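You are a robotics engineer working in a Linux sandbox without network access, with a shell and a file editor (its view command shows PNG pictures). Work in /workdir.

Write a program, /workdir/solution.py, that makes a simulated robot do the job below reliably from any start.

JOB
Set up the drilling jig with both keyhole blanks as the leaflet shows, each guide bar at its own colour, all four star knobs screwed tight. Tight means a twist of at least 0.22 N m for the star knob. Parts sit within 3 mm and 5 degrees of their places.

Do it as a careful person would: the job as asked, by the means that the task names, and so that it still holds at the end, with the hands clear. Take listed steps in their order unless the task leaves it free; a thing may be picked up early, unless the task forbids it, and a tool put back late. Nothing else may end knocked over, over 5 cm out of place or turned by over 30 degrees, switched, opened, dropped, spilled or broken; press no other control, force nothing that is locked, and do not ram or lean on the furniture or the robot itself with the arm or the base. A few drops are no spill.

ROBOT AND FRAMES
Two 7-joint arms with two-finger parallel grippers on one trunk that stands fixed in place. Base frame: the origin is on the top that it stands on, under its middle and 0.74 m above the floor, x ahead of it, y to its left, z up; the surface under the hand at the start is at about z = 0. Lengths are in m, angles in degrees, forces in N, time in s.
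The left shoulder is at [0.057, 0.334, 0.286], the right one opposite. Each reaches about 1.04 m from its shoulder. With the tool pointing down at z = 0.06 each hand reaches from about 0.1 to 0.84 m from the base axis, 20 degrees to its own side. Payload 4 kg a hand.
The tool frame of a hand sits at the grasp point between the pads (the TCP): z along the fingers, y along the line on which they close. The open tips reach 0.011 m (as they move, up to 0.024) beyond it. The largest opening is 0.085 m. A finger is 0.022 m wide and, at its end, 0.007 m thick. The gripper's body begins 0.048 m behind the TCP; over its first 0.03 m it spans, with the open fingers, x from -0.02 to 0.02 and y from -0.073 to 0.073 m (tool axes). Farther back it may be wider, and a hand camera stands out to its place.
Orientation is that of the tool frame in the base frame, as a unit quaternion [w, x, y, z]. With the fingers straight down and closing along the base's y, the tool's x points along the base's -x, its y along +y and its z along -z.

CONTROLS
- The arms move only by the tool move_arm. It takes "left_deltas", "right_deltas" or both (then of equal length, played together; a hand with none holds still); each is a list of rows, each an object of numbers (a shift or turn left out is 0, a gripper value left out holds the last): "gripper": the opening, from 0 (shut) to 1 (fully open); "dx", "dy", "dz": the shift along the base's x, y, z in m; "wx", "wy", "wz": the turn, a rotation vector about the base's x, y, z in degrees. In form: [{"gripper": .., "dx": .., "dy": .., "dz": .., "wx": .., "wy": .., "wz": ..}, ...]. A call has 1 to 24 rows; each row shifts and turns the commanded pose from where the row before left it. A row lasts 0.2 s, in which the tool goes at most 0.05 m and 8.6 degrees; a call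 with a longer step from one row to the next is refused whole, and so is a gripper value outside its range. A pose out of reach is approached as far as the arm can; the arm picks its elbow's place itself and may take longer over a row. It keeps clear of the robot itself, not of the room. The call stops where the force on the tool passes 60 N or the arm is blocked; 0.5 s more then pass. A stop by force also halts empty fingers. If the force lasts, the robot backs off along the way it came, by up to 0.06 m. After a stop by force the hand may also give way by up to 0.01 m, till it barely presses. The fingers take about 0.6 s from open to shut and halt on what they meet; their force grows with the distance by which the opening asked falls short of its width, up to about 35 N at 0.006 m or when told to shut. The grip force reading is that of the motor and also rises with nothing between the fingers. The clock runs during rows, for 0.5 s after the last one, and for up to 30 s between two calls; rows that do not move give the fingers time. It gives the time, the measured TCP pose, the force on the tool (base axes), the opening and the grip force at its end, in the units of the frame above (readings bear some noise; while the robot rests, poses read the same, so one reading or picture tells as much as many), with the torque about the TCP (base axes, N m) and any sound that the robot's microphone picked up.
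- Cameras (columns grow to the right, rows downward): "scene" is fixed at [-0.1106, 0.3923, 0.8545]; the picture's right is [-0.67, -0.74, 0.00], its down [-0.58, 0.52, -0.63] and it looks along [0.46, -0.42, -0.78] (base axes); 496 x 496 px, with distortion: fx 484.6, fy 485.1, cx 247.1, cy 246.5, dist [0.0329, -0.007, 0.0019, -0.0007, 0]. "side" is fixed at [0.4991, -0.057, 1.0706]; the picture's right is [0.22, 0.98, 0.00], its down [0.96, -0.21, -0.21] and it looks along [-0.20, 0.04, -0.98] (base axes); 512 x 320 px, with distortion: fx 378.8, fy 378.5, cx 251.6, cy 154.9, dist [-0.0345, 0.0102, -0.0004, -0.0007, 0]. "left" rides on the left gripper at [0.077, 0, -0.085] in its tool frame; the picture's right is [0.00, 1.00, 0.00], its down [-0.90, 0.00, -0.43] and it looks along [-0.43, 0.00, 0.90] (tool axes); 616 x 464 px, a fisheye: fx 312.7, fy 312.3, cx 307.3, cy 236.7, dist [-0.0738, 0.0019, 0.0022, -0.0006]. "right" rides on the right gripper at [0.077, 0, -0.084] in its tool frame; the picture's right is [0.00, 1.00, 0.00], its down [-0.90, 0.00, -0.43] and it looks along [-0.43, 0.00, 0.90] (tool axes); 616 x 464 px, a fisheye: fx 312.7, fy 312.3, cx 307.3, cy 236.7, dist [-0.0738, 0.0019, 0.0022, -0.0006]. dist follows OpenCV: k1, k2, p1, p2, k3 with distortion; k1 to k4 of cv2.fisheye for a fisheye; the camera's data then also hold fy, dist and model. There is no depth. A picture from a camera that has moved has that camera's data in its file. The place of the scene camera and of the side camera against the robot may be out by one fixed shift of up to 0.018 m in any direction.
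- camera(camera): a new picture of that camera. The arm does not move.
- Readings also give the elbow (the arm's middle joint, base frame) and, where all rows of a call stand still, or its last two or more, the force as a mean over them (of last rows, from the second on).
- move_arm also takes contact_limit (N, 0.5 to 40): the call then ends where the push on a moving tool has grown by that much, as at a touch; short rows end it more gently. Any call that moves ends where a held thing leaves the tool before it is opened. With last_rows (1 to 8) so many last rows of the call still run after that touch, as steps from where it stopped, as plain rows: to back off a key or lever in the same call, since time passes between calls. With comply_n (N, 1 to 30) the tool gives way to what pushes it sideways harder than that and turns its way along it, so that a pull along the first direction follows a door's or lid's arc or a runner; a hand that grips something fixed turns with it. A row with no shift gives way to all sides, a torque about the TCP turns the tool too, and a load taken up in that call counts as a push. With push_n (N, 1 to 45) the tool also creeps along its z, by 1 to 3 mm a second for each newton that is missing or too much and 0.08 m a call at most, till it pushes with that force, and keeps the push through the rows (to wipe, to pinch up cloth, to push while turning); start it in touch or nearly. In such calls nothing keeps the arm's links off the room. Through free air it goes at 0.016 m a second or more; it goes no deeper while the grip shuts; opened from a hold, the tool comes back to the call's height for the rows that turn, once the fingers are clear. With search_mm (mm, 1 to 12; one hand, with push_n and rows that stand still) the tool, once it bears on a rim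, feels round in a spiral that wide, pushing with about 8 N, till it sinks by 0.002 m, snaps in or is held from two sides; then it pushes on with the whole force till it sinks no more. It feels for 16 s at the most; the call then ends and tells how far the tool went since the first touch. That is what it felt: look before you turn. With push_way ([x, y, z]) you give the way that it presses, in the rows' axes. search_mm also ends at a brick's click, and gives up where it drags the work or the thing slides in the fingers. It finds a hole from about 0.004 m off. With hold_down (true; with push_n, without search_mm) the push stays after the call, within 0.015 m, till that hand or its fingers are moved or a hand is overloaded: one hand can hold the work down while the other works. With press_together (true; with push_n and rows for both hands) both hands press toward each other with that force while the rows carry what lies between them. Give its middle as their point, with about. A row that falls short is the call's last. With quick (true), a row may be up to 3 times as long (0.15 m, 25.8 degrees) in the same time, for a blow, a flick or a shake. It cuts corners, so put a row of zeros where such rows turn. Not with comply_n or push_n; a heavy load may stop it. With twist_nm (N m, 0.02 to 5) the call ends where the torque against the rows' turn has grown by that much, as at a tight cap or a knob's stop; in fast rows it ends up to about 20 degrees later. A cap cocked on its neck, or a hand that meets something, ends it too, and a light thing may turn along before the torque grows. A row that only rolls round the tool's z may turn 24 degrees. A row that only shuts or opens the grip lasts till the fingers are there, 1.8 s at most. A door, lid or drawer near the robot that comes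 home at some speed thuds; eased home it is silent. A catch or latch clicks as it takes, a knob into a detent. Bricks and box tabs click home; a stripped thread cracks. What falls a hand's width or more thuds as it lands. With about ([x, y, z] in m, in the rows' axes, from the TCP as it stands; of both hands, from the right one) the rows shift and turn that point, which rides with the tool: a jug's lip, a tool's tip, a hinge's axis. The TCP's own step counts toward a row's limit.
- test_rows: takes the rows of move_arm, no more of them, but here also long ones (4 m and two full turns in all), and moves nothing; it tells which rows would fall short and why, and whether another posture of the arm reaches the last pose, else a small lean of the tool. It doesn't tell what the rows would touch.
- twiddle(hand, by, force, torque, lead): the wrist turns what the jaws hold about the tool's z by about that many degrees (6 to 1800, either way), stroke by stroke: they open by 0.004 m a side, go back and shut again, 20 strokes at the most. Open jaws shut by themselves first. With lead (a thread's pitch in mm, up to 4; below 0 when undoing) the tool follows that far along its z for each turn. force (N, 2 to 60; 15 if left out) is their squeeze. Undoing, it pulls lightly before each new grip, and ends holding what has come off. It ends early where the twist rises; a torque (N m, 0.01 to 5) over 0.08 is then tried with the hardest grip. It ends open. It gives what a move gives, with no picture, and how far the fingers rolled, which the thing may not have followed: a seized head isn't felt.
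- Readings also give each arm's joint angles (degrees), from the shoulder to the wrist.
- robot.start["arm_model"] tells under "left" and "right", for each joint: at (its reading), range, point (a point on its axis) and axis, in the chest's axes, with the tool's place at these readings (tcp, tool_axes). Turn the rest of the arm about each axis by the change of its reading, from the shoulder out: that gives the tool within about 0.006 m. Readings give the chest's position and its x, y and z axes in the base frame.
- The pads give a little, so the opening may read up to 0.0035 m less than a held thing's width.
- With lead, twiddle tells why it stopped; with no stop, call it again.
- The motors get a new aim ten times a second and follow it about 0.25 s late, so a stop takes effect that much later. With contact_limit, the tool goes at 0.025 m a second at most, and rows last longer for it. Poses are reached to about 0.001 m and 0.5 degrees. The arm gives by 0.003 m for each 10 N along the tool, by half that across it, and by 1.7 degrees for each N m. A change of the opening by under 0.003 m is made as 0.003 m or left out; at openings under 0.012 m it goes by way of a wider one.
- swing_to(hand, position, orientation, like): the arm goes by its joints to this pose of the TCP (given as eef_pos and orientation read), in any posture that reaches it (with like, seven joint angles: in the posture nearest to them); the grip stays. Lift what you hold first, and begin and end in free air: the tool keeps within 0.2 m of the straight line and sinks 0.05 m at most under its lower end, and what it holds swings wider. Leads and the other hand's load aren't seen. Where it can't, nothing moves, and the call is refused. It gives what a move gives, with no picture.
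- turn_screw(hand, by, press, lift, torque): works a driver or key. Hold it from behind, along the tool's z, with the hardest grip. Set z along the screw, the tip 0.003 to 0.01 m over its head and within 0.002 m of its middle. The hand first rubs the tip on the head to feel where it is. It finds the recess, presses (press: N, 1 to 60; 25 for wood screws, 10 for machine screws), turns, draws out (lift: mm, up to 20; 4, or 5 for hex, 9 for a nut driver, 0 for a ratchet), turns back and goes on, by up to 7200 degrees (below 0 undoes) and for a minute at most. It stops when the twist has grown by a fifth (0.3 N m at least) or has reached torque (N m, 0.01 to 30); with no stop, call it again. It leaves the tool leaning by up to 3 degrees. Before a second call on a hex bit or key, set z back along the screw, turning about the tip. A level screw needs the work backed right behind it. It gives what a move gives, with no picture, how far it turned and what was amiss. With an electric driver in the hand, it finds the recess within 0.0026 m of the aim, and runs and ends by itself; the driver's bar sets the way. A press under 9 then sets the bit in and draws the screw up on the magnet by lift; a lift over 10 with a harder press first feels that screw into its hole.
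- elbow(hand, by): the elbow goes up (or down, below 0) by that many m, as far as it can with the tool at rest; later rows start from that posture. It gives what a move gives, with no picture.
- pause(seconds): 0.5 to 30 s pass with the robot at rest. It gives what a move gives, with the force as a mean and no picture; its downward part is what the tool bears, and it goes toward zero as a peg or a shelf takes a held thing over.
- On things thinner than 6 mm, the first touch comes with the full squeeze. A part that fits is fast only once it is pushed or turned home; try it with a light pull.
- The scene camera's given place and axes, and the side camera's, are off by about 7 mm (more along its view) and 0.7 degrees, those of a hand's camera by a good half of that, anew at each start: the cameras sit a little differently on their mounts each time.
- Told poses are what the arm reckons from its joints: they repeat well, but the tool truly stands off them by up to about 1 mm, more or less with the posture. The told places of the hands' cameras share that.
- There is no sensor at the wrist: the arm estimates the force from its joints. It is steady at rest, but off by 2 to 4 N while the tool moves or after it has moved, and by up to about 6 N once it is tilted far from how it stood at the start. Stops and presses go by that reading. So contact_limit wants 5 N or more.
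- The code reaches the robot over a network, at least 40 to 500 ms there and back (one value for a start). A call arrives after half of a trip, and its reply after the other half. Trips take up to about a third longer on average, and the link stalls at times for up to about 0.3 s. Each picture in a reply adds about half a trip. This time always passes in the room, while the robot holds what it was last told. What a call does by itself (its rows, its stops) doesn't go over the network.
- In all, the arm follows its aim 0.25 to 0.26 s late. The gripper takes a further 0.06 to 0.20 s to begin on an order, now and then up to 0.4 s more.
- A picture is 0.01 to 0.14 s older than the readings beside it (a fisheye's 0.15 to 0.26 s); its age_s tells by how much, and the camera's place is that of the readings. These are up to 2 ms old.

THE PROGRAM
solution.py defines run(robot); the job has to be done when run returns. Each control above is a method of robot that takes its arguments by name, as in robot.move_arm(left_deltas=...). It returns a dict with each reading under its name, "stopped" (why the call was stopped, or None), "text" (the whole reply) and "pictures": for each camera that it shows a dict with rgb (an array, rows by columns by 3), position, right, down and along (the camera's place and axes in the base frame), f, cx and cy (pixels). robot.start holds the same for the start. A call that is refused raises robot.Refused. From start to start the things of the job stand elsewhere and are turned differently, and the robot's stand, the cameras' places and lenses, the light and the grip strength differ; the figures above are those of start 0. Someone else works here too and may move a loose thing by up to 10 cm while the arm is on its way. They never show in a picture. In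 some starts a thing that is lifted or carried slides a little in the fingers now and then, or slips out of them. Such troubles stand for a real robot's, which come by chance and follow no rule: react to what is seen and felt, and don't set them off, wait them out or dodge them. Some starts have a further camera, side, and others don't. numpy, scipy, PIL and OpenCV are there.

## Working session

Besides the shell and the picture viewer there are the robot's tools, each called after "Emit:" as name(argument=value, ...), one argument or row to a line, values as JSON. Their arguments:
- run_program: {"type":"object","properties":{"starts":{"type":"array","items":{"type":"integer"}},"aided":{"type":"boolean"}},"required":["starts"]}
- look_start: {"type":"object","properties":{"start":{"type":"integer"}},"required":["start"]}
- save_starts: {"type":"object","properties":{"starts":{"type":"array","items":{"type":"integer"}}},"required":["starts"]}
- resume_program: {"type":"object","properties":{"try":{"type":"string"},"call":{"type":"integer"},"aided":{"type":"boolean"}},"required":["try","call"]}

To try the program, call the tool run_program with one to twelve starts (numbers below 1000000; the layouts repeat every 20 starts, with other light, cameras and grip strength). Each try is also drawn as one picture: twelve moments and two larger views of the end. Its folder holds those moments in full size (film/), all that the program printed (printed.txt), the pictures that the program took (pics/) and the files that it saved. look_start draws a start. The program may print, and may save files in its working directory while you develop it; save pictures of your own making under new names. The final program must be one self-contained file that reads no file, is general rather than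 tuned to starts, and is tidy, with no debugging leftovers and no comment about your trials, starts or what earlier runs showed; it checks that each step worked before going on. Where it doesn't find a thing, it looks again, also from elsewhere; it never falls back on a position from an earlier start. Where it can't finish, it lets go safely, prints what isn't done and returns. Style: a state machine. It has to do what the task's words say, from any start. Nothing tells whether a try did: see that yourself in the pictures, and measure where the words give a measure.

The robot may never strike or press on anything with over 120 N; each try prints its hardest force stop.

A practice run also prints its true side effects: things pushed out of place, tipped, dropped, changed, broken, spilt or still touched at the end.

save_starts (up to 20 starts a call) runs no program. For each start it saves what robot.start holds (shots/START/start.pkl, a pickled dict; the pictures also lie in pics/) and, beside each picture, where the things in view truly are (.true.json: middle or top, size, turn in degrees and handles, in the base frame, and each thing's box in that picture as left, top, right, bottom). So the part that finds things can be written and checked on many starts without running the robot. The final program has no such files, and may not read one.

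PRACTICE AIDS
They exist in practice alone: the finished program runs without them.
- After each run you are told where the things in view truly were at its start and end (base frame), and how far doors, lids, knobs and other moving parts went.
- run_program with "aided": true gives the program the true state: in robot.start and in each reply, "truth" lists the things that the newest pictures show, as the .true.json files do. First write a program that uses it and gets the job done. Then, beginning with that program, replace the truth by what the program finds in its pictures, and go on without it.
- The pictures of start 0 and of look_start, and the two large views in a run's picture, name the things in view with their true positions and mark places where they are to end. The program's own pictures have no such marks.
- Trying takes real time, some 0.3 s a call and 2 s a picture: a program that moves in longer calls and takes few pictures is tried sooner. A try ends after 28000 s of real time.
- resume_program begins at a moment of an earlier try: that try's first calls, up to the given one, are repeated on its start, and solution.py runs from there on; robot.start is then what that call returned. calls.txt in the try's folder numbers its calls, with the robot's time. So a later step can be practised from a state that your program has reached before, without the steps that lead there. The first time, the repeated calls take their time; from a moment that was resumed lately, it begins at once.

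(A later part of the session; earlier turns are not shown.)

```bash
cd /workdir && cat src/2* src/4*
```

```text
# ---------------------------------------------------------------- what things look like

# Directions in RGB along which the inside of an outline exceeds its outside.
RED, BLUE, WOOD = np.array([0.8, -0.45, -0.4]), np.array([-0.75, -0.3, 0.55]), np.array([0.85, 0.4, -0.3])
GOLD, LIGHT = np.array([0.7, 0.3, -0.65]), np.array([0.65, 0.6, 0.45])

# Points along edges, with outward normals, colour steps, and whether a side face can lie beyond.
Edges = namedtuple("Edges", "points normals tones walled")


def joined(*edges):
    return Edges(*(np.concatenate(column) for column in zip(*edges)))


def circle(radius, x=0.0, y=0.0, corners=24):
    angle = np.arange(corners) * 2 * np.pi / corners
    return np.c_[x + radius * np.cos(angle), y + radius * np.sin(angle)]


def rectangle(half_x, half_y, x=0.0, y=0.0):
    return np.array([[-1, -1], [1, -1], [1, 1], [-1, 1]]) * [half_x, half_y] + np.array([x, y], float)


def widened(outline, by):
    return cv2.convexHull((outline[:, None] + circle(by, corners=8)).reshape(-1, 2).astype(np.float32))[:, 0]


def mirrored(half):
    """The outline whose left half, from +x round to -x, is given."""
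    return np.array(half + [(x, -y) for x, y in reversed(half)], float)


def outline_edges(outline, z, tone, walled=False, pitch=4.0):
    """Edges along an anticlockwise outline at height z."""
    points, normals = [], []
    for a, b in zip(outline, np.roll(outline, -1, axis=0)):
        count = max(1, int(np.linalg.norm(b - a) / pitch))
        points += [np.r_[a + (b - a) * (i + 0.5) / count, z] * MM for i in range(count)]
        normals += [np.cross(np.r_[unit(b - a), 0], UP)] * count
    return Edges(np.array(points), np.array(normals), np.tile(tone, (len(points), 1)),
                 np.full(len(points), walled))


def hole_edges(centres, radius, z, tone=LIGHT):
    return joined(*(outline_edges(circle(radius, x, y), z, -tone) for x, y in centres))


@dataclass(eq=False)
class Kind:
    name: str
    colour: str             # the colour class that marks it
    outline: np.ndarray     # of its top face, mm
    height: float
    period: float           # the turn that maps it on itself, 0 if it is round
    edges: Edges
    solids: list


def prism(name, colour, tone, outline, height, period, *marks, solids=None):
    low, high = outline.min(axis=0), outline.max(axis=0)
    solids = solids or [Box.span((low[0], high[0]), (low[1], high[1]), (0, height))]
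    edges = joined(outline_edges(outline, height, tone, walled=True), *marks)
    return Kind(name, colour, outline, height * MM, period, edges, solids)


# The jig's plate: x points to its red end.
PLATE_TOP = 18.0
ROW = {"red": 47.0, "blue": -47.0}
STUD_Y, STUD_TOP = 82.0, 68.0
STUDS = [(x, side * STUD_Y) for x in ROW.values() for side in (1, -1)]
PIN_HOLES = [(71.8, 56.85), (71.8, 0.0), (71.8, -56.85), (-70.0, 44.6), (-71.9, 0.0), (-70.0, -44.6)]
BUSH_Y = {"red": 45.2, "blue": 37.0}
PATCHES = [(colour, rectangle(21, 22.85, x, side * 85.1)) for colour, x in ROW.items() for side in (1, -1)]
PLATE = prism("plate", "grey", LIGHT, rectangle(97.8, 109.9, x=1.0), PLATE_TOP, 2 * np.pi,
              hole_edges(PIN_HOLES, 4.05, PLATE_TOP),
              *(outline_edges(patch, PLATE_TOP, RED if colour == "red" else BLUE) for colour, patch in PATCHES))
STUD_SOLIDS = [cylinder(4, (PLATE_TOP, STUD_TOP), x, y) for x, y in STUDS]

# Round the work, in the plate's frame: the wall behind the leaflet, and the table's far ends, where anything may stand.
WALL = Box.span((450, 1000), (-1500, 1500), (0, 1500))
FAR_ENDS = [Box.span((-600, 450), (side * 660, side * 1500), (0, 150)) for side in (1, -1)]
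WORK_AREA = Box.span((-420, 380), (-580, 580), (-100, 100))
LEAFLET_WIDTH, LEAFLET_LEAN = 425.0, turn(y=-61 * DEG)


def leaflet(foot, ends):
    """The room that a leaflet takes whose foot runs along the y axis of a pose, between these ends."""
    return Box.span((0, 335), ends, (-150, 0)).at(foot @ LEAFLET_LEAN)


ANY_LEAFLET = leaflet(shift(0.21), (-1000, 1000))

RACK_TOP = 18.0     # the blanks lie on a rack

# The block in which the pins stand.
PIN_SEATS = [(x, y) for x in (-18.0, 18.0) for y in (-36.0, 0.0, 36.0)]
PIN_BLOCK = prism("pin block", "wood", WOOD, rectangle(34, 52), 18.7, np.pi)
PIN_FOOT = 5.0      # how far above the table a pin stands, in the block and in the plate

STUD_HOLES = [(0, STUD_Y), (0, -STUD_Y)]
PIN = prism("locating pin", "steel", LIGHT, circle(3.4), 46, 0, solids=[cylinder(4, (0, 46))])
STRIP = prism("backing strip", "wood", WOOD, rectangle(15, 95.1), 10, np.pi, hole_edges(STUD_HOLES, 4.5, 10))
KEYHOLE = mirrored([(19.4, 2), (17.7, 6.1), (14.1, 9.7), (10, 11.3), (6, 11.3), (2, 9.9), (-4.5, 6.05),
                    (-9.5, 6.05), (-9.8, 12), (-22.5, 0.2)])
BLANK = prism("keyhole blank", "wood", WOOD,
              mirrored([(66.2, 36.1), (80, 46), (80, 52.95), (-80, 39), (-80, 28), (-68, 18)]), 10, 2 * np.pi,
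              outline_edges(KEYHOLE, 10, -WOOD, pitch=2.5))
BARS = {colour: prism(colour + " guide bar", colour, tone, rectangle(12.1, 95), 29, np.pi,
                      hole_edges(STUD_HOLES, 4.5, 29, unit(tone + LIGHT)),
                      hole_edges([(0, BUSH_Y[colour]), (0, -BUSH_Y[colour])], 5.2, 29, unit(tone + 0.3 * LIGHT)))
        for colour, tone in (("red", RED), ("blue", BLUE))}
BUSH = prism("drill bush", "gold", GOLD, circle(7.7), 21, 0, solids=[cylinder(4.5, (0, 9.5)), cylinder(7.6, (9.5, 21))])
STAR = circle(1, corners=48) * (14.3 + 2.0 * np.cos(np.arange(48) * np.pi / 4))[:, None]
KNOB = prism("star knob", "dark", -LIGHT, STAR, 28, np.pi / 3, solids=[cylinder(9, (0, 16)), cylinder(16.3, (16, 28))])

# The small parts: the rims of the cylinders that make up their silhouettes, and the tilts at which they come to rest.
LOBES = [cylinder(13.3, (16, 28))] + [cylinder(4.3, (16, 28), x, y) for x, y in circle(12, corners=6)]
RIMS = {kind: np.array([box.rims() for box in boxes])
        for kind, boxes in ((PIN, [cylinder(3.7, (0, 46))]), (BUSH, BUSH.solids), (KNOB, KNOB.solids[:1] + LOBES))}
LEANING = 65
TILTS = {PIN: (0, 90, LEANING), BUSH: (0, 90, 180), KNOB: (0, 70, 180, 90)}
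UPRIGHT, LYING, UPSIDE_DOWN = range(3)
# The patch of colour by which each is first spotted: its outline, height and period.
SMALL_MARKS = {PIN: (rectangle(21, 2.2), 0.012, np.pi), BUSH: (BUSH.outline, 0.018, 0), KNOB: (circle(14), 0.024, 0)}
LEAST_PATCH = {PIN: 0.55, BUSH: 0.4, KNOB: 0.3}
LEAST_FIT = {PIN: 0.7, BUSH: 0.76, KNOB: 0.55}
WOOD_TOPS = 10 * MM, 19 * MM        # of strips, racks and blocks, on which a small part may have landed
HIGHEST_REST = 58 * MM              # above the guide bars nothing stays lying


def tilted(kind, x, y, z, yaw, tilt):
    """The pose of a small part with its middle at x, y, z; a knob on its side has two lobes down."""
    return planar(x, y, yaw, z) @ turn(y=tilt) @ turn(z=kind.period / 2) @ shift(z=-kind.height / 2)


def middle_of(kind, T):
    return apply(T, kind.height / 2 * UP)


def level_of(kind, T):
    return apply(T, RIMS[kind])[..., 2].min()


def resting(kind, tilt):
    """The pose of a small part that rests on the origin."""
    T = tilted(kind, 0, 0, 0, 0, tilt * DEG)
    return shift(z=-level_of(kind, T)) @ T


def attitude(T):
    return UPRIGHT if T[2, 2] > 0.7 else LYING if T[2, 2] > -0.7 else UPSIDE_DOWN


# ---------------------------------------------------------------- the robot's own shape

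FULL_OPENING = 0.085
POINTING_DOWN = turn(y=np.pi)
CAMERA_AT = np.array([0.077, 0.0, -0.085])
TRUNK = [cylinder(50, (0, 100)), Box.span((-124, 70), (-37, 37), (97, 125)),
         cylinder(20, (0, 900)).at(shift(-0.012, 0, 0.115) @ turn(y=-13.4 * DEG))]


def tip_reach(opening):
    """How far the fingertips stand beyond the TCP."""
    return np.sqrt(0.05715 ** 2 - (opening / 2 - 0.0052) ** 2) - 0.0330


def finger_boxes(opening):
    face, tip = opening / 2 / MM, tip_reach(opening) / MM
    links = [(11, (0, 7), (tip - 38, tip)), (11, (7, 14), (tip - 40, tip - 6.5)),
             (15, (-1, 32), (tip - 56, tip - 38)), (20, (-4, min(40, 73 - face)), (-48, tip - 54))]
    return [Box.span((-x, x), side * (face + np.array(y)), z) for x, y, z in links for side in (1, -1)]


PALM = Box.span((-20, 20), (-73, 73), (-100, -48))
HAND_BODY = [PALM, cylinder(40, (-150, -100)), cylinder(47, (-310, -150)),
             Box.span((-58, -30), (-21, 21), (-126, -86)), Box.span((40, 97), (-18, 18), (-128, -80)),
             Box.span((30, 92), (-47, 47), (-185, -133))]


# ---------------------------------------------------------------- finding things

def spot_plate(picture, grid):
    """Scores and rough poses of the plate, from its red and blue patches."""
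    *shares, seen = grid.lay(picture, PLATE_TOP * MM, *ROW)
    layers = [(signed(share, seen), [patch for c, patch in PATCHES if c == colour], [rectangle(45, 130, x)])
              for share, (colour, x) in zip(shares, ROW.items())]
    return grid.peaks(*grid.match(layers, np.arange(0, 360, 5) * DEG), 0.35, 0.1)[:1]


def measure_plate(picture, near):
    """The plate's pose in a hand camera's picture, with no trust in the camera's mount."""
    for _, rough in spot_plate(picture, Grid(near[:2, 3], 0.22, 2 * MM)):
        fit = picture.fit(PLATE.edges, rough, [10 * MM] * 3 + [0.015, 0.015, 0.1], (14, 8, 4, 2, 2), placed(STUD_SOLIDS, rough))
        if fit.score > 0.55 and fit.count > 100:
            return fit.pose
    return None


def solve_mount(views):
    """The camera's true place on its mount, and the plate's pose, from pictures of the plate around the wrist's axis."""
    marks = [picture.find_edges(PLATE.edges, T, 2, placed(STUD_SOLIDS, T)) for picture, T in views]
    first = views[0][1]
    start = planar(*first[:2, 3], heading(first))
    spread = np.array([3 * MM] * 3 + [0.005] * 3 + [1, 1, 0.5 * MM, 0.0015, 0.0015, 1])

    def errors(step, softness):
        result = []
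        for (picture, _), mark in zip(views, marks):
            picture.T = nudged(picture.told, step[:6])
            result.append(picture.misfit(mark, nudged(start, step[6:])))
        result = np.concatenate(result)
        return np.r_[np.sign(result) * np.sqrt(np.log1p((result / softness) ** 2)) * softness, step / spread]

    step = np.zeros(12)
    for softness in (10, 2, 0.5):
        step = optimize.least_squares(errors, step, x_scale=MM, args=(softness,)).x
    return nudged(np.eye(4), step[:6]), nudged(start, step[6:]), np.median(np.abs(errors(step, 10)[:-12]))


def mosaic(pictures, points, colour, blockers=()):
    """How much of a colour the pictures show at each point, the steepest views counting most; 0 where none shows it."""
    total = weights = 1e-9
    for picture in pictures:
        weight = picture.shows(points, blockers) * unit(picture.eye - points)[..., 2] ** 8
        total = total + weight * picture.sample(picture.classes()[colour], picture.project(points))
        weights = weights + weight
    return (total - 1e-9) / weights


def find_leaflets(pictures, plate, blockers):
    """Boxes for the sheets that lean along the wall, from the white margins on which they stand."""
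    xs, ys = np.arange(170, 290, 2.0), np.arange(-1000, 1000, 3.0)
    points = apply(plate, np.stack(np.meshgrid(xs, ys, [0], indexing="ij"), axis=-1)[:, :, 0] * MM)
    paper, mat = (mosaic(pictures, points, colour, blockers) > 0.5 for colour in ("paper", "mat"))
    rows = ndimage.binary_opening(paper, np.ones((2, 4))).argmax(axis=0)
    feet = np.flatnonzero((rows > 6) & mat[rows - 6, np.arange(len(ys))])
    boxes = []
    for foot in np.split(feet, np.flatnonzero(np.diff(ys[feet]) > 150) + 1):
        if len(foot) > 25:
            slope, x = stats.siegelslopes(xs[rows[foot]], ys[foot])
            ends = ys[foot[np.abs(xs[rows[foot]] - x - slope * ys[foot]) < 10][[0, -1]]]
            unseen = max(0.0, LEAFLET_WIDTH - np.ptp(ends))     # an end that points away from the plate may be out of sight
            ends += [-1, 1] * (4 + unseen * (ends * [-1, 1] > 0))
            boxes.append(leaflet(plate @ planar((x - 3) * MM, 0, -slope), ends))
    return boxes


def spot(kind, picture, grid, screens, least, aloft):
    """Scores and rough poses of the things of a kind, best first; `aloft` ones may lie on top of other things."""
    outline, z, period = SMALL_MARKS.get(kind, (kind.outline, kind.height, kind.period))
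    levels, hits = [RACK_TOP * MM * (kind is BLANK)], []
    if aloft and kind in RIMS:
        z = z + np.minimum(grid.heights(screens), HIGHEST_REST)
    elif aloft:
        levels = np.arange(0, HIGHEST_REST, RACK_TOP * MM)
    for level in levels:
        share, seen = grid.lay(picture, level + z, kind.colour, blockers=screens)
        layers = [(signed(share, seen), [outline], [widened(outline, 7)])]
        peaks = grid.peaks(*grid.match(layers, np.arange(0, period or DEG, 4 * DEG)), least,
                           max(0.012, 0.9 * np.ptp(outline, axis=0).min() * MM))
        hits += [(score, shift(z=level) @ T) for score, T in peaks]
    return sorted(hits, key=lambda hit: -hit[0])


def likeness(kind, pictures, T, shifts=np.zeros((1, 3))):
    return np.mean([picture.likeness(kind, T, shifts) for picture in pictures], axis=0)


def settle(kind, pictures, T):
    """Move a small part from T until it fits the pictures best; its height and tilt change only where several ask for it."""
    shifts = Grid((0, 0), 5 * MM, 0.6 * MM).points(0.0).reshape(-1, 3)
    T = shift(*shifts[likeness(kind, pictures, T, shifts).argmax()]) @ T
    middle, hinge = shift(*middle_of(kind, T)), np.cross(UP, T[:3, 2])

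    def moved(step):
        x, y, spin, z, tip = step * MM / [1, 1, kind.height / 2, 1, kind.height / 2]
        return shift(x, y, z) @ middle @ turn(z=spin) @ turn(*tip * hinge) @ inverse(middle) @ T

    def gain(step):
        return likeness(kind, pictures, moved(step))[0] - np.minimum(0.025 * np.abs(step[3:]), 0.08).sum()

    axes, best = np.eye(5)[:5 if len(pictures) > 1 else 3], np.zeros(5)
    score = gain(best)
    for size in (1.5, 0.7, 0.3):
        for _ in range(6):
            before = score
            for move in np.vstack([axes, -axes]) * size:
                if (better := gain(best + move)) > score:
                    best, score = best + move, better
            if score == before:
                break
    return Fit(moved(best), float(score), len(pictures))


def locate(kind, pictures, place, ground):
    """The pose near a place in which a small part fits the pictures best; it rests on the table, the ground boxes or wood."""
    grid, guesses = Grid(place, 0.014, 1.2 * MM), []
    floor, shifts = grid.heights(ground).ravel(), (grid.points(0.0) - np.r_[place[:2], 0]).reshape(-1, 3)
    for level, tilt in itertools.product(np.unique(np.r_[floor[floor < HIGHEST_REST], WOOD_TOPS]), TILTS[kind]):
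        doubts = np.where(floor > level + 2 * MM, 1, 0.07 * (floor < level - 2 * MM) + 0.04 * (tilt == LEANING))
        period = 2 * np.pi if tilt % 180 else kind.period or DEG
        poses = [planar(*place[:2], yaw, level) @ resting(kind, tilt) for yaw in np.arange(0, period, 5 * MM / kind.height)]
        if doubts.min() < 1:
            scores = np.array([likeness(kind, pictures, T, shifts) - doubts for T in poses])
            i, j = np.unravel_index(scores.argmax(), scores.shape)
            guesses.append((scores[i, j], doubts[j], shift(*shifts[j]) @ poses[i]))
            if len(pictures) == 1 and scores[i, j] > 0.8:       # one picture can tell no more than that
                break
    fits = [(settle(kind, pictures, T), doubt) for _, doubt, T in sorted(guesses, key=lambda guess: -guess[0])[:4]]
    return max((fit._replace(score=fit.score - doubt) for fit, doubt in fits), key=lambda fit: fit.score,
               default=Fit(pose(place), 0.0, 0))


def measure(kind, picture, T, within, blockers=()):
    """The exact pose of a large thing that rests at most about `within` from T."""
    reach = round(np.clip(within * picture.focal[0] / np.linalg.norm(T[:3, 3] - picture.eye), 4, 9))
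    return picture.fit(kind.edges, T, [within, within, 0.6 * MM, 0.002, 0.002, 0.1], (reach, 4, 2, 2), blockers)


def measure_askew(kind, picture, T, blockers):
    """The same for one whose height and tilt aren't known; so much freedom counts against the fit."""
    spread = [6 * MM, 6 * MM, 8 * MM, 0.1, 0.1 if kind is BLANK else 0.01, 0.1]
    fit = picture.fit(kind.edges, T, spread, (12, 9, 6, 4, 2, 2), blockers)
    return fit._replace(score=fit.score - 0.06)


def find_pins(picture, block):
    """The pins that stand in the block: their tops are not wooden."""
    poses = [block @ shift(x * MM, y * MM, PIN_FOOT * MM) for x, y in PIN_SEATS]
    return [T for T in poses if shows_pin(picture, T)]


def shows_pin(picture, T):
    top = apply(T, np.c_[circle(1.5 * MM, corners=8), np.full(8, PIN.height)])
    return picture.shows(top).all() and picture.share("wood", top) < 0.5


def least_fit(kind, T):
    """The score that a find must reach; on top of other things, much looks a little like a small part."""
    return max(LEAST_FIT[kind], 0.68 * (level_of(kind, T) > 2 * MM)) if kind in RIMS else 0.6


def examine(kind, picture, place, screens, within, aloft=False):
    """The exact poses of the loose things of a kind that a close picture shows round a place, the likeliest first."""
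    here = pose(place)
    grid = Grid(place, within + 0.02, MM) if kind in RIMS else Grid(place, within + 0.07, 2 * MM)
    hits = [T for _, T in spot(kind, picture, grid, screens, LEAST_PATCH.get(kind, 0.5), aloft)[:8]]
    if kind in RIMS:    # a pin on end shows no bright bar, and much else does: there the place and the best match come first
        hits = [here] + hits if kind is PIN else sorted(hits, key=lambda T: apart(T, here))
        fits = (locate(kind, [picture], T[:3, 3], screens) for T in hits)
    else:
        hits += [T @ turn(z=np.pi) for T in hits]
        fits = [measure(kind, picture, T, 6 * MM, screens) for T in hits]
        fits += [measure_askew(kind, picture, T, screens) for T in hits if aloft]
        fits = sorted((fit for fit in fits if fit.count > 0.25 * len(kind.edges.points)
                       and clearance(apply(fit.pose, [(kind.height - 4.5 * MM) * UP]), screens) > 0),
                      key=lambda fit: apart(fit.pose, here) - 0.3 * fit.score)
    for fit in fits:
        if kind is not KNOB or within > 0.1: note(f"   {kind.name} {show(fit.pose)} {fit.score:.2f} {fit.count}")  # DEV
        if fit.score > least_fit(kind, fit.pose):
            yield fit.pose


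class Clutter:
    """Low things on the table: for each sort, where on a grid they stand and how high they are."""

    def __init__(self, grid, sorts):
        self.grid = grid
        self.sorts = [((ndimage.distance_transform_edt(~np.pad(taken, 1, constant_values=True)) - 0.5) * grid.pitch, top)
                      for taken, top in sorts]

    def distances(self, points):
        """The least distance from the points to each sort of thing."""
        index = ((points[:, :2] - self.grid.corner) / self.grid.pitch + 1).T
        return [np.hypot(np.maximum(ndimage.map_coordinates(gaps, index, order=1, mode="nearest"), 0),
                         np.maximum(points[:, 2] - top, 0)).min() for gaps, top in self.sorts]


# Colour class: two heights between which such things have upright sides, and their top.
CLUTTER_HEIGHTS = {"wood": (1, 10, 19), "red": (20, 29, 29), "blue": (20, 29, 29), "gold": (8, 15, 21)}


def clutter_round(picture, centre, known, level=0.0):
    """The coloured things round a place, other than those in the `known` boxes, and what the picture doesn't show.

    A `level` above the table is that of the wood on which something lies there.
    """
    grid, known = Grid(centre, 0.2, 1.25 * MM), [box.grown(MM) for box in known]
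    sorts = [(~picture.shows(grid.points(0.01)), LOW_THINGS)]
    for colour, (low, high, top) in CLUTTER_HEIGHTS.items():
        laid = [grid.lay(picture, z * MM, colour, blockers=known) for z in (low, high)]
        taken = np.all([(share > 0.5) & seen for share, seen in laid], axis=0)
        sorts.append((ndimage.binary_opening(taken, np.ones((3, 3))), level if colour == "wood" and level > 5 * MM else top * MM))
    return Clutter(grid, sorts)


def not_bare(picture, known):
    """All that a picture doesn't show to be bare mat."""
    grid = Grid(picture.eye, 0.3, 2.5 * MM)
    mat, seen = grid.lay(picture, 0.0, "mat", blockers=known)
    return Clutter(grid, [(ndimage.binary_opening(mat < 0.5, np.ones((2, 2))) | ~seen, LOW_THINGS)])
```

```bash
cd /workdir && grep -n -A40 "== 17" runs/024_start77/notes.txt | tail -45 | cut -c1-170; echo; ls runs/024_start77 | head -40; cat dev/lg; cat dev/nv
```

```text
166:== 17 star knob call 577
167-   star knob [458.3 -156.8 0.0][0.0 0.0 37.0] 0.95 1
168-   studied 3 [458.3 -156.8 14.3] tilt 0 level 0.3 0.92
169-   plan right cost 0.8 grip [-0.0 0.0 41.8][0.0 -0.0 0.0]
170-   again [-0.3 0.3 0.0][0.0 0.0 -1.2] 0.89 1
171-   gripped 30.0 off [-0.3 -0.1 0.5][-0.1 -0.1 -0.1]
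172-   at seat [-0.4 -0.3 -0.3] 1.00 141 open 30.0 call 605
173-   down [-0.3 0.1 -0.3] [-0.5 0.3 7.9] F [ 0.1 -1.   2.9]
174-   turned [-0.9 0.7 7.4] q7 -41
175-   pulled [-0.9 0.6 7.4]
176-   twiddle [-0.6 0.3 4.6] 870.0 None
177-   twiddle [-0.9 0.6 2.2] 720.0 None
178-   twiddle [-0.5 0.4 1.4] 424.0 the twist at the wrist rose to the torque asked for
179-   felt 0.7 True
180-== 18 star knob call 616
181-   star knob [594.8 -283.1 0.0][0.0 0.0 47.6] 0.99 1
182-   studied 3 [594.8 -283.1 14.0] tilt 0 level 0.0 0.97
183-   plan right cost 0.7 grip [-0.0 0.0 41.8][0.0 -0.0 0.0]
184-   again [0.3 0.9 0.0][0.0 0.0 0.0] 0.95 1
185-   gripped 30.0 off [0.2 0.0 -0.8][0.1 0.2 -0.4]
186-   at seat [0.1 0.5 0.3] 1.00 71 open 30.0 call 645
187-   down [-0.1 -0.0 0.2] [-0.4 -0.6 11.4] F [-0.4 -0.7  1.5]
188-   searched [0.0 0.3 -0.6] [-0.2 -0.4 10.5] F [ 1.9  1.6 10.3]
189-   down [0.2 0.1 -0.5] [-0.2 -0.4 10.4] F [1.9 1.5 1.9]
190-   searched [-0.6 0.0 -0.2] [-0.3 -0.1 10.3] F [ 1.3 -1.1  1.9]
191-   down [-0.6 0.0 -0.2] [-0.2 -0.1 10.3] F [ 1.1 -0.9  2. ]
192-   searched [-0.6 -0.3 -2.1] [-0.5 -0.1 9.7] F [ 0.5 -1.5  1.6]
193-   down [-0.6 -0.3 -2.1] [-0.5 -0.1 9.7] F [ 0.7 -1.1  1.5]
194-SEAT: the star knob doesn't go home
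195-   recover call 653 at [266.9 72.3 109.3][-0.4 -0.4 -47.2] open 30.0
196-   star knob [274.3 62.2 65.5][-49.7 69.6 111.2] 0.30 1
197-   star knob [296.5 66.2 27.5][60.6 39.5 -46.7] 0.37 1
198-   star knob [306.5 81.8 26.5][18.7 68.2 25.6] 0.37 1
199-   star knob [324.7 69.7 32.7][81.5 46.0 -47.6] 0.44 1
200-   star knob [257.2 23.1 55.9][88.3 -24.6 -126.8] 0.33 1
201-   star knob [474.5 304.4 0.0][0.0 0.0 65.2] 0.99 1
202-   studied 3 [474.5 304.1 14.0] tilt 0 level 0.0 0.94
203-   plan left cost 2.1 grip [-0.0 0.0 41.8][0.0 -0.0 0.0]
204-   again [0.6 -0.1 0.0][0.0 0.0 -1.2] 0.92 1
205-   gripped 30.5 off [-0.1 -0.2 -0.1][-0.0 0.5 0.2]
206-LINE_UP: the hand fell short

cal.pkl
calls.txt
ck00.pkl
ck01.pkl
ck02.pkl
ck03.pkl
ck04.pkl
ck05.pkl
ck06.pkl
ck07.pkl
ck08.pkl
ck09.pkl
ck10.pkl
ck11.pkl
ck12.pkl
ck13.pkl
ck14.pkl
ck15.pkl
ck16.pkl
ck17.pkl
ck18.pkl
film
film.png
log.txt
notes.txt
pics
printed.txt
solution.py
#!/bin/bash
# lg RUN FROM TO
awk -v a=$2 -v b=$3 '$1>=a && $1<=b' runs/$1/log.txt | sed -E "s/ (d[xyz]|w[xyz])=-?0\.[0-4]//g; s/ g=None//; s/ q \[[^]]*\] ?/ /; s/ M \[[^]]*\]//; s/move_arm //; s/_deltas//; s/'orientation'.*\}//; s/[{}',]//g" | cut -c1-${4:-220}
#!/bin/bash
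# nv RUN : only the unusual lines, by step
grep -vE "^   (held|locating|pin block|plan|again|gripped|at seat|down|backing|keyhole|red g|blue g|drill|star|searched|check|felt|turned|pulled|twiddle|high|set down)" runs/$1/notes.txt | grep -v camera: | paste -sd'|' | sed 's/== /\n/g' | grep -E "\|.+\|" | cut -c1-${2:-700}
```

```bash
cd /workdir && dev/nv 024_start63 170 | tail -70; echo ------; dev/nv 024_start74 170 | tail -50
```

```text
10 red guide bar call 331|PICK: stopped on the way: stopped in row 5 (left hand): the held thing left the tool; the commanded pose is now the measured one|   recover call
12 drill bush call 391|   studied 3 [438.7 109.8 7.6] tilt 90 level 0.0 0.95|   studied 3 [397.6 242.8 7.6] tilt 90 level 0.0 0.90|LINE_UP: swing_to was refused: it found
13 drill bush call 535|   studied 3 [439.2 -135.4 10.5] tilt 0 level 0.0 1.02|LINE_UP: stopped on the way: stopped in row 3 (left hand): the held thing left the tool; the
14 drill bush call 640|   studied 3 [504.4 -150.5 10.5] tilt 0 level 0.0 1.04|
15 drill bush call 682|   studied 3 [440.5 -54.8 10.5] tilt 0 level 0.0 1.02|
16 star knob call 722|   studied 3 [511.9 -96.4 14.0] tilt 0 level 0.0 0.93|LINE_UP: stopped on the way: stopped (right hand): the held thing left the tool; the commanded
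17 star knob call 837|   studied 3 [482.5 395.6 14.0] tilt 0 level 0.0 0.93|SEAT: the star knob doesn't go home|   recover call 871 at [360.6 7.9 107.9][0.9 -1.7 -151.3] 
------
12 drill bush call 380|   studied 3 [275.3 230.9 7.6] tilt 90 level 0.0 0.92|   studied 3 [146.4 -24.1 7.6] tilt 90 level 0.0 0.84|LINE_UP: swing_to was refused: it found
```

```bash
cd /workdir && sed -n '/== 12/,/== 13/p' runs/024_start63/notes.txt | cut -c1-200; echo ...; sed -n '/== 16/,$p' runs/024_start63/notes.txt | cut -c1-160 | head -90
```

```text
== 12 drill bush call 391
   drill bush [428.2 109.2 7.6][-1.3 90.0 1.3] 0.99 1
   studied 3 [438.7 109.8 7.6] tilt 90 level 0.0 0.95
   plan left cost 5.3 grip [-17.9 0.0 5.5][-0.0 -90.0 -0.0] relay to [388.6 238.1 7.6][-23.5 87.8 23.5]
   again [0.0 0.0 0.0][0.0 0.0 0.0] 0.98 1
   gripped 15.2 off [-0.4 -0.1 0.2][0.3 -0.2 -0.1]
   set down [-0.3 -0.1 -0.6]
   drill bush [388.7 237.3 7.6][-23.1 87.8 23.1] 0.95 1
   studied 3 [397.6 242.8 7.6] tilt 90 level 0.0 0.90
   plan left cost 7.6 grip [-20.0 -0.0 28.7][-108.3 -0.0 143.8]
   again [0.0 -0.5 -0.8][-1.6 0.0 0.0] 0.99 1
   gripped 15.6 off [0.1 0.2 -0.0][-0.3 0.2 -0.3]
LINE_UP: swing_to was refused: it found no way there; nothing moved
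   recover call 449 at [413.0 251.1 163.0][-20.3 -5.9 -147.5] open 15.6
LINE_UP: swing_to was refused: it found no way there; nothing moved
   recover call 450 at [413.0 251.1 163.0][-20.3 -5.9 -147.5] open 15.6
   set down [-0.3 0.9 0.0]
   drill bush [388.9 237.2 7.6][-24.4 87.6 24.4] 0.93 1
   studied 3 [397.6 242.6 7.6] tilt 90 level 0.0 0.93
   plan left cost 8.9 grip [-20.3 -0.0 28.2][-99.3 -0.0 150.1]
   again [0.0 -0.6 -0.2][-1.6 -0.0 0.0] 1.02 1
   gripped 15.6 off [0.1 0.9 0.3][-0.2 0.2 0.1]
LINE_UP: swing_to was refused: it found no way there; nothing moved
   recover call 482 at [412.7 251.3 157.9][-29.4 -8.8 -144.7] open 15.6
LINE_UP: swing_to was refused: it found no way there; nothing moved
   recover call 483 at [412.7 251.3 157.9][-29.4 -8.8 -144.7] open 15.6
LINE_UP: swing_to was refused: it found no way there; nothing moved
   recover call 485 at [412.5 251.2 178.5][-29.4 -8.8 -144.7] open 15.6
   set down [-0.4 0.6 -0.1]
   drill bush [387.9 239.7 7.6][-25.7 87.3 25.7] 0.94 1
   studied 3 [396.5 245.4 7.6] tilt 90 level 0.0 0.91
   plan left cost 8.8 grip [-20.2 -0.0 27.7][-90.0 -0.0 155.9]
   again [0.0 -0.6 -0.7][0.0 0.0 0.0] 1.03 1
   gripped 15.6 off [0.3 0.2 -0.1][-0.1 0.2 0.2]
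   at seat [0.8 -0.4 -0.2] 1.00 55 open 15.6 call 521
   down [-0.4 0.2 0.1] [0.5 -0.3 7.6] F [-1.6  2.6  1.5]
   searched [0.2 0.0 -0.4] [0.2 3.6 2.9] F [-3.4  1.4  1.2]
   down [0.2 -0.1 -0.6] [0.1 3.4 2.9] F [-3.3  1.5  1.5]
   high 5.8
   high 2.0
   felt -0.1 True
== 13 drill bush call 535
...
== 16 star knob call 722
   star knob [511.9 -96.1 0.0][0.0 0.0 35.7] 0.89 1
   studied 3 [511.9 -96.4 14.0] tilt 0 level 0.0 0.93
   plan right cost 0.3 grip [-0.0 0.0 41.8][0.0 -0.0 0.0]
   again [0.0 0.0 0.0][0.0 0.0 0.0] 0.98 1
   gripped 30.0 off [0.0 -0.3 0.1][0.3 -0.1 0.1]
LINE_UP: stopped on the way: stopped (right hand): the held thing left the tool; the commanded pose is now the measured one
   recover call 747 at [492.1 -32.0 133.0][0.5 1.2 -75.9] open 0.0
   star knob [522.6 -56.9 28.0][19.4 178.9 0.0] 0.90 1
   star knob [522.7 -56.9 28.0][19.4 178.9 0.0] 0.92 1
   studied 3 [522.7 -56.9 14.0] tilt 180 level 0.0 0.90
MAKE_ROOM: no hand can take the star knob from where it is
   recover call 788 at [188.9 -350.8 280.7][6.5 10.6 -60.5] open 85.2
   star knob [522.6 -56.6 28.0][20.1 178.9 0.0] 0.91 1
   star knob [402.1 21.7 33.7][78.5 49.7 -43.2] 0.32 1
   star knob [406.2 56.2 18.0][0.0 0.0 78.7] 0.33 1
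   star knob [374.4 22.6 42.7][82.1 45.2 -48.5] 0.43 1
   star knob [419.6 322.6 0.0][0.0 0.0 35.7] 0.89 1
   studied 3 [419.6 322.6 14.0] tilt 0 level 0.0 0.90
   plan left cost 1.7 grip [-0.0 0.0 41.8][0.0 -0.0 0.0]
   again [0.8 -0.7 0.0][0.0 0.0 0.0] 0.99 1
   gripped 30.0 off [-0.2 0.2 0.1][0.2 0.0 -0.1]
   at seat [1.0 0.2 0.4] 0.98 100 open 30.0 call 826
   down [0.2 0.5 -0.2] [0.0 0.3 8.0] F [-1.   0.6  1.1]
   turned [0.4 0.7 7.1] q7 47
   pulled [0.4 0.7 7.1]
   twiddle [-0.2 0.5 4.1] 870.0 None
   twiddle [0.3 0.5 1.9] 720.0 None
   twiddle [0.5 0.3 0.3] 424.0 the twist at the wrist rose to the torque asked for
   felt 0.9 True
== 17 star knob call 837
   star knob [482.8 395.6 0.0][0.0 0.0 41.5] 1.00 1
   studied 3 [482.5 395.6 14.0] tilt 0 level 0.0 0.93
   plan left cost 0.5 grip [-0.0 0.0 41.8][0.0 -0.0 0.0]
   again [-0.5 0.4 0.0][0.0 0.0 0.0] 0.98 1
   gripped 30.0 off [-0.8 0.1 0.7][-0.0 0.0 -0.3]
   at seat [-0.5 -0.5 -0.1] 0.97 75 open 30.0 call 863
   down [-0.0 0.1 0.1] [1.0 1.6 11.3] F [0.8 0.5 2.5]
   searched [-0.4 -0.6 -0.7] [0.8 1.7 11.0] F [0.4 1.1 2.8]
   down [-0.4 -0.6 -0.7] [0.8 1.7 11.0] F [0.5 0.8 2.5]
   searched [-0.8 -1.2 -1.0] [0.6 1.8 10.8] F [1.1 0.6 1.7]
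   down [-0.8 -1.2 -1.0] [0.6 1.8 10.8] F [1.  0.7 1.6]
   searched [-1.1 -1.0 -1.8] [0.6 1.8 9.8] F [-0.6 -1.7  7.7]
   down [-1.0 -1.0 -1.8] [0.6 1.7 9.8] F [0.9 1.3 1.7]
SEAT: the star knob doesn't go home
   recover call 871 at [360.6 7.9 107.9][0.9 -1.7 -151.3] open 30.4
   star knob [355.2 -3.6 18.0][0.0 0.0 52.1] 0.29 1
   star knob [376.2 30.6 32.7][24.4 87.4 22.6] 0.36 1
   star knob [329.3 11.3 26.5][-40.8 71.8 101.7] 0.36 1
   star knob [326.9 -10.6 32.7][110.4 -29.5 -110.4] 0.37 1
   star knob [372.0 43.8 55.9][18.5 68.3 25.9] 0.34 1
   star knob [299.0 12.4 27.5][-28.0 73.7 87.3] 0.37 1
   star knob [387.0 100.3 75.4][49.7 173.0 0.0] 0.31 1
   star knob [596.7 -238.2 0.0][0.0 0.0 65.6] 0.97 1
   studied 3 [596.7 -237.9 14.0] tilt 0 level 0.0 0.90
   plan right cost 1.7 grip [-0.0 0.0 41.8][0.0 -0.0 0.0]
   again [-1.1 0.2 0.0][0.0 0.0 -1.2] 0.93 1
   gripped 30.0 off [-0.3 -0.5 0.5][0.1 -0.1 -0.1]
LINE_UP: the hand fell short
   recover call 910 at [362.0 7.8 133.5][-0.2 -0.1 -60.4] open 30.0
LINE_UP: the hand fell short
   recover call 912 at [362.2 9.0 133.2][0.6 -0.0 -60.0] open 30.0
   set down [0.1 0.7 -1.3]
   star knob [597.7 -236.4 0.0][0.0 0.0 64.0] 0.92 1
   studied 3 [597.7 -236.4 14.3] tilt 0 level 0.3 0.93
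   plan right cost 0.5 grip [-0.0 0.0 41.8][0.0 -0.0 0.0]
   again [-0.2 -0.2 0.0][0.0 0.0 1.2] 0.97 1
   gripped 30.4 off [-0.1 -0.2 0.1][0.1 0.1 -0.0]
LINE_UP: the hand fell short
   recover call 946 at [361.6 7.6 133.5][0.1 0.1 -60.3] open 30.4
LINE_UP: the hand fell short
   recover call 948 at [362.0 8.1 133.2][-0.0 -0.0 -60.3] open 30.4
LINE_UP: the hand fell short
   recover call 950 at [361.5 8.6 132.4][0.1 0.1 -60.3] open 30.4
   set down [0.2 -0.2 -2.9]
   star knob [598.1 -236.4 0.0][0.0 0.0 65.2] 0.90 1
   studied 3 [598.1 -236.4 14.3] tilt 0 level 0.3 0.90
   plan right cost 0.8 grip [-0.0 0.0 41.8][0.0 -0.0 0.0]
   again [0.3 -0.0 0.0][0.0 0.0 0.0] 0.97 1
   gripped 30.0 off [0.2 -0.2 -0.3][0.1 0.0 0.0]
LINE_UP: the hand fell short
   recover call 984 at [361.2 8.2 134.5][0.1 0.4 -60.3] open 30.0
LINE_UP: the hand fell short
   recover call 986 at [361.0 9.6 133.8][0.2 -0.0 -59.8] open 30.0
LINE_UP: the hand fell short
   recover call 988 at [361.4 9.6 135.0][0.1 -0.0 -60.4] open 30.0
   set down [0.2 0.6 -0.6]
   star knob [598.4 -236.1 0.0][0.0 0.0 65.6] 0.92 1
   studied 3 [598.1 -236.1 14.0] tilt 0 level 0.0 0.93
   plan right cost 0.8 grip [-0.0 0.0 41.8][0.0 -0.0 0.0]
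```

```bash
cd /workdir && sed -n '/== 10/,$p' runs/024_start74/notes.txt | cut -c1-200 | head -90; cat dev/t34.py
```

```text
== 10 red guide bar call 334
   red guide bar [398.7 -155.5 -0.4][-0.0 -0.0 7.4] 0.99 202
   plan left cost 3.1 grip [-0.0 22.0 44.7][0.0 -0.0 90.0]
   again [-0.2 -0.3 0.0][0.0 0.0 -0.1] 0.93 202
   gripped 23.9 off [0.3 -0.3 0.7][0.2 0.1 -0.0]
   at seat [-0.4 0.2 -0.3] 0.99 145 open 23.9 call 351
   held [-0.4 0.5 0.9][-0.1 -0.5 0.0] 0.80 0.74 0.67 161
   down [0.5 -0.2 -0.2] [0.0 -0.5 2.1] F [ 0.   0.7 -0.1]
   check [-0.4 -0.7 1.3][0.1 -0.0 -0.5] 0.70 158
== 11 blue guide bar call 357
   blue guide bar [341.9 -148.7 -0.4][0.0 0.0 -0.1] 0.84 202
   plan left cost 2.8 grip [-0.0 22.0 44.7][0.0 -0.0 90.0]
   again [0.1 -0.2 0.5][-0.0 -0.0 -0.0] 0.83 202
   gripped 23.9 off [0.2 0.4 0.6][0.3 -0.3 -0.1]
   at seat [-0.5 -0.0 0.3] 0.98 139 open 23.9 call 374
   held [0.1 0.7 0.4][-0.1 -0.3 0.1] 0.86 0.65 0.69 160
   down [-0.5 -0.2 0.0] [0.1 0.2 1.5] F [ 0.8  0.8 -1.5]
   check [-0.0 0.2 -0.1][0.0 -0.0 -0.1] 0.75 152
== 12 drill bush call 380
   drill bush [275.9 220.1 7.6][-71.7 67.7 71.7] 0.97 1
   studied 3 [275.3 230.9 7.6] tilt 90 level 0.0 0.92
   plan right cost 2.5 grip [-17.9 0.0 13.5][-127.3 -0.0 127.3] relay to [135.4 -29.4 7.6][-23.5 87.8 23.5]
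   again [0.0 -0.5 -3.0][0.0 0.0 0.0] 0.97 1
   gripped 15.1 off [0.2 -0.5 0.2][0.0 -0.2 0.1]
   set down [0.4 -0.3 0.5]
   drill bush [137.2 -29.1 7.6][-22.7 87.9 22.7] 0.92 1
   studied 3 [146.4 -24.1 7.6] tilt 90 level 0.0 0.84
   plan right cost 4.7 grip [-20.0 -0.0 26.7][-108.3 -0.0 143.8]
   again [0.0 0.1 -1.3][0.0 0.0 0.0] 0.94 1
   gripped 15.6 off [0.1 -0.4 0.1][0.1 -0.2 -0.0]
LINE_UP: swing_to was refused: it found no way there; nothing moved
   recover call 444 at [159.1 -16.4 121.6][-21.0 -5.5 -149.2] open 15.6
LINE_UP: swing_to was refused: it found no way there; nothing moved
   recover call 446 at [159.3 -16.5 171.3][-21.0 -5.5 -149.2] open 15.6
   set down [-0.1 -0.5 -0.3]
   drill bush [137.1 -29.8 7.6][-21.8 88.1 21.8] 0.91 1
   studied 3 [146.1 -24.6 7.6] tilt 90 level 0.0 0.85
   plan right cost 7.6 grip [-20.3 -0.0 28.2][-99.3 -0.0 150.1]
   again [0.0 0.3 -1.2][0.0 0.0 0.0] 0.95 1
   gripped 15.6 off [-0.1 0.1 0.1][0.1 -0.0 0.1]
LINE_UP: swing_to was refused: it found no way there; nothing moved
   recover call 478 at [160.1 -16.0 118.0][-30.4 -8.0 -147.8] open 15.6
LINE_UP: swing_to was refused: it found no way there; nothing moved
   recover call 480 at [160.2 -15.8 168.6][-30.6 -7.8 -147.9] open 15.6
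LINE_UP: swing_to was refused: it found no way there; nothing moved
   recover call 482 at [159.9 -16.1 177.9][-30.6 -7.8 -147.9] open 15.6
   set down [-0.2 -0.1 0.2]
   drill bush [137.2 -30.2 7.6][-23.1 87.8 23.1] 0.91 1
   studied 3 [145.8 -25.1 7.6] tilt 90 level 0.0 0.84
   plan right cost 8.6 grip [-20.0 -0.0 26.7][-108.3 -0.0 143.8]
   again [0.0 0.2 -0.9][0.0 0.0 0.0] 0.96 1
   gripped 15.1 off [0.6 0.4 0.6][0.1 -0.0 -0.0]
LINE_UP: swing_to was refused: it found no way there; nothing moved
   recover call 514 at [159.3 -17.2 122.9][-20.6 -5.6 -149.4] open 15.1
LINE_UP: swing_to was refused: it found no way there; nothing moved
   recover call 516 at [159.0 -17.5 171.9][-20.6 -5.8 -149.3] open 15.6
LINE_UP: swing_to was refused: it found no way there; nothing moved
   recover call 518 at [159.0 -17.4 182.3][-20.6 -5.6 -149.4] open 15.6
   set down [-0.5 -1.3 -0.1]
   drill bush [136.4 -31.1 7.6][-21.4 88.1 21.4] 0.91 1
   studied 3 [145.5 -26.3 7.6] tilt 90 level 0.0 0.83
   plan right cost 11.6 grip [-20.3 -0.0 28.2][-99.3 -0.0 150.1]
   again [0.0 0.0 -1.2][-1.6 0.0 0.0] 0.94 1
   gripped 15.6 off [-0.5 0.1 -0.0][0.1 0.1 -0.1]
LINE_UP: swing_to was refused: it found no way there; nothing moved
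   recover call 550 at [159.3 -17.4 118.6][-29.7 -7.9 -146.8] open 15.6
LINE_UP: swing_to was refused: it found no way there; nothing moved
   recover call 552 at [159.6 -17.5 168.6][-29.7 -7.9 -146.8] open 15.6
LINE_UP: swing_to was refused: it found no way there; nothing moved
   recover call 554 at [159.4 -17.6 177.4][-29.7 -7.9 -146.8] open 15.6
   set down [-0.6 -0.5 0.2]
   drill bush [136.0 -31.9 7.6][-23.1 87.8 23.1] 0.91 1
   studied 3 [145.2 -26.8 7.6] tilt 90 level 0.0 0.85
   plan right cost 12.7 grip [-20.0 -0.0 26.7][-108.3 -0.0 143.8]
   again [0.0 0.1 -0.8][-1.6 0.0 0.0] 0.93 1
   gripped 15.6 off [-0.8 -0.5 0.1][-0.0 0.1 -0.1]
LINE_UP: swing_to was refused: it found no way there; nothing moved
   recover call 586 at [157.5 -18.4 122.4][-20.6 -5.7 -147.7] open 15.6
LINE_UP: swing_to was refused: it found no way there; nothing moved
   recover call 588 at [157.4 -18.1 172.0][-20.4 -5.7 -147.7] open 15.6
LINE_UP: swing_to was refused: it found no way there; nothing moved
   recover call 590 at [158.2 -18.5 182.2][-20.4 -5.7 -147.7] open 15.6
   set down [-0.2 0.2 0.0]
Not done: drill bush, drill bush, drill bush, drill bush, star knob, star knob, star knob, star knob
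import sys;sys.path.insert(0,'dev')
from mock import *
import re,ast
rows=[]
for f in sorted(glob.glob('runs/02[14]*/log.txt')):
    i=int(f.split('start')[1].split('/')[0]); c=mock_cell(i%20); q={}; seen=set()
    for l in open(f):
        if ' swing_to ' in l:
            d=ast.literal_eval(l[l.index('{'):l.index('}')+1]); h=d['hand']; a=c.arms[h=='right']
            if h in q:
                A,B=q[h],np.array(d['like'])*DEG; P=np.array([a.forward(j)[0][:3,3] for j in np.linspace(A,B,20)])
                u=unit(P[-1]-P[0]); dev=np.linalg.norm((P-P[0])-np.outer((P-P[0])@u,u),axis=1).max(); sink=min(P[0,2],P[-1,2])-P[:,2].min()
                rows.append(('REFUSED' in l,i,l.split()[0],h[0],np.round(A/DEG).astype(int),np.round(B/DEG).astype(int),round(dev*1e3),round(sink*1e3)))
        m=re.search(r"(left|right).* q (\[[^]]*\])",l)
        if m: q[m.group(1)]=np.array(eval(m.group(2)))*DEG
last=None
for r in rows:
    if r[0] and (last is None or np.abs(r[5]-last).max()>12): print(*r[1:]); last=r[5]
ok=[r for r in rows if not r[0]]
print(len(ok),'max dev',max(r[6] for r in ok),'max sink',sorted(r[7] for r in ok)[-5:],'max dq',np.max([np.abs(r[5]-r[4]) for r in ok],axis=0))
```

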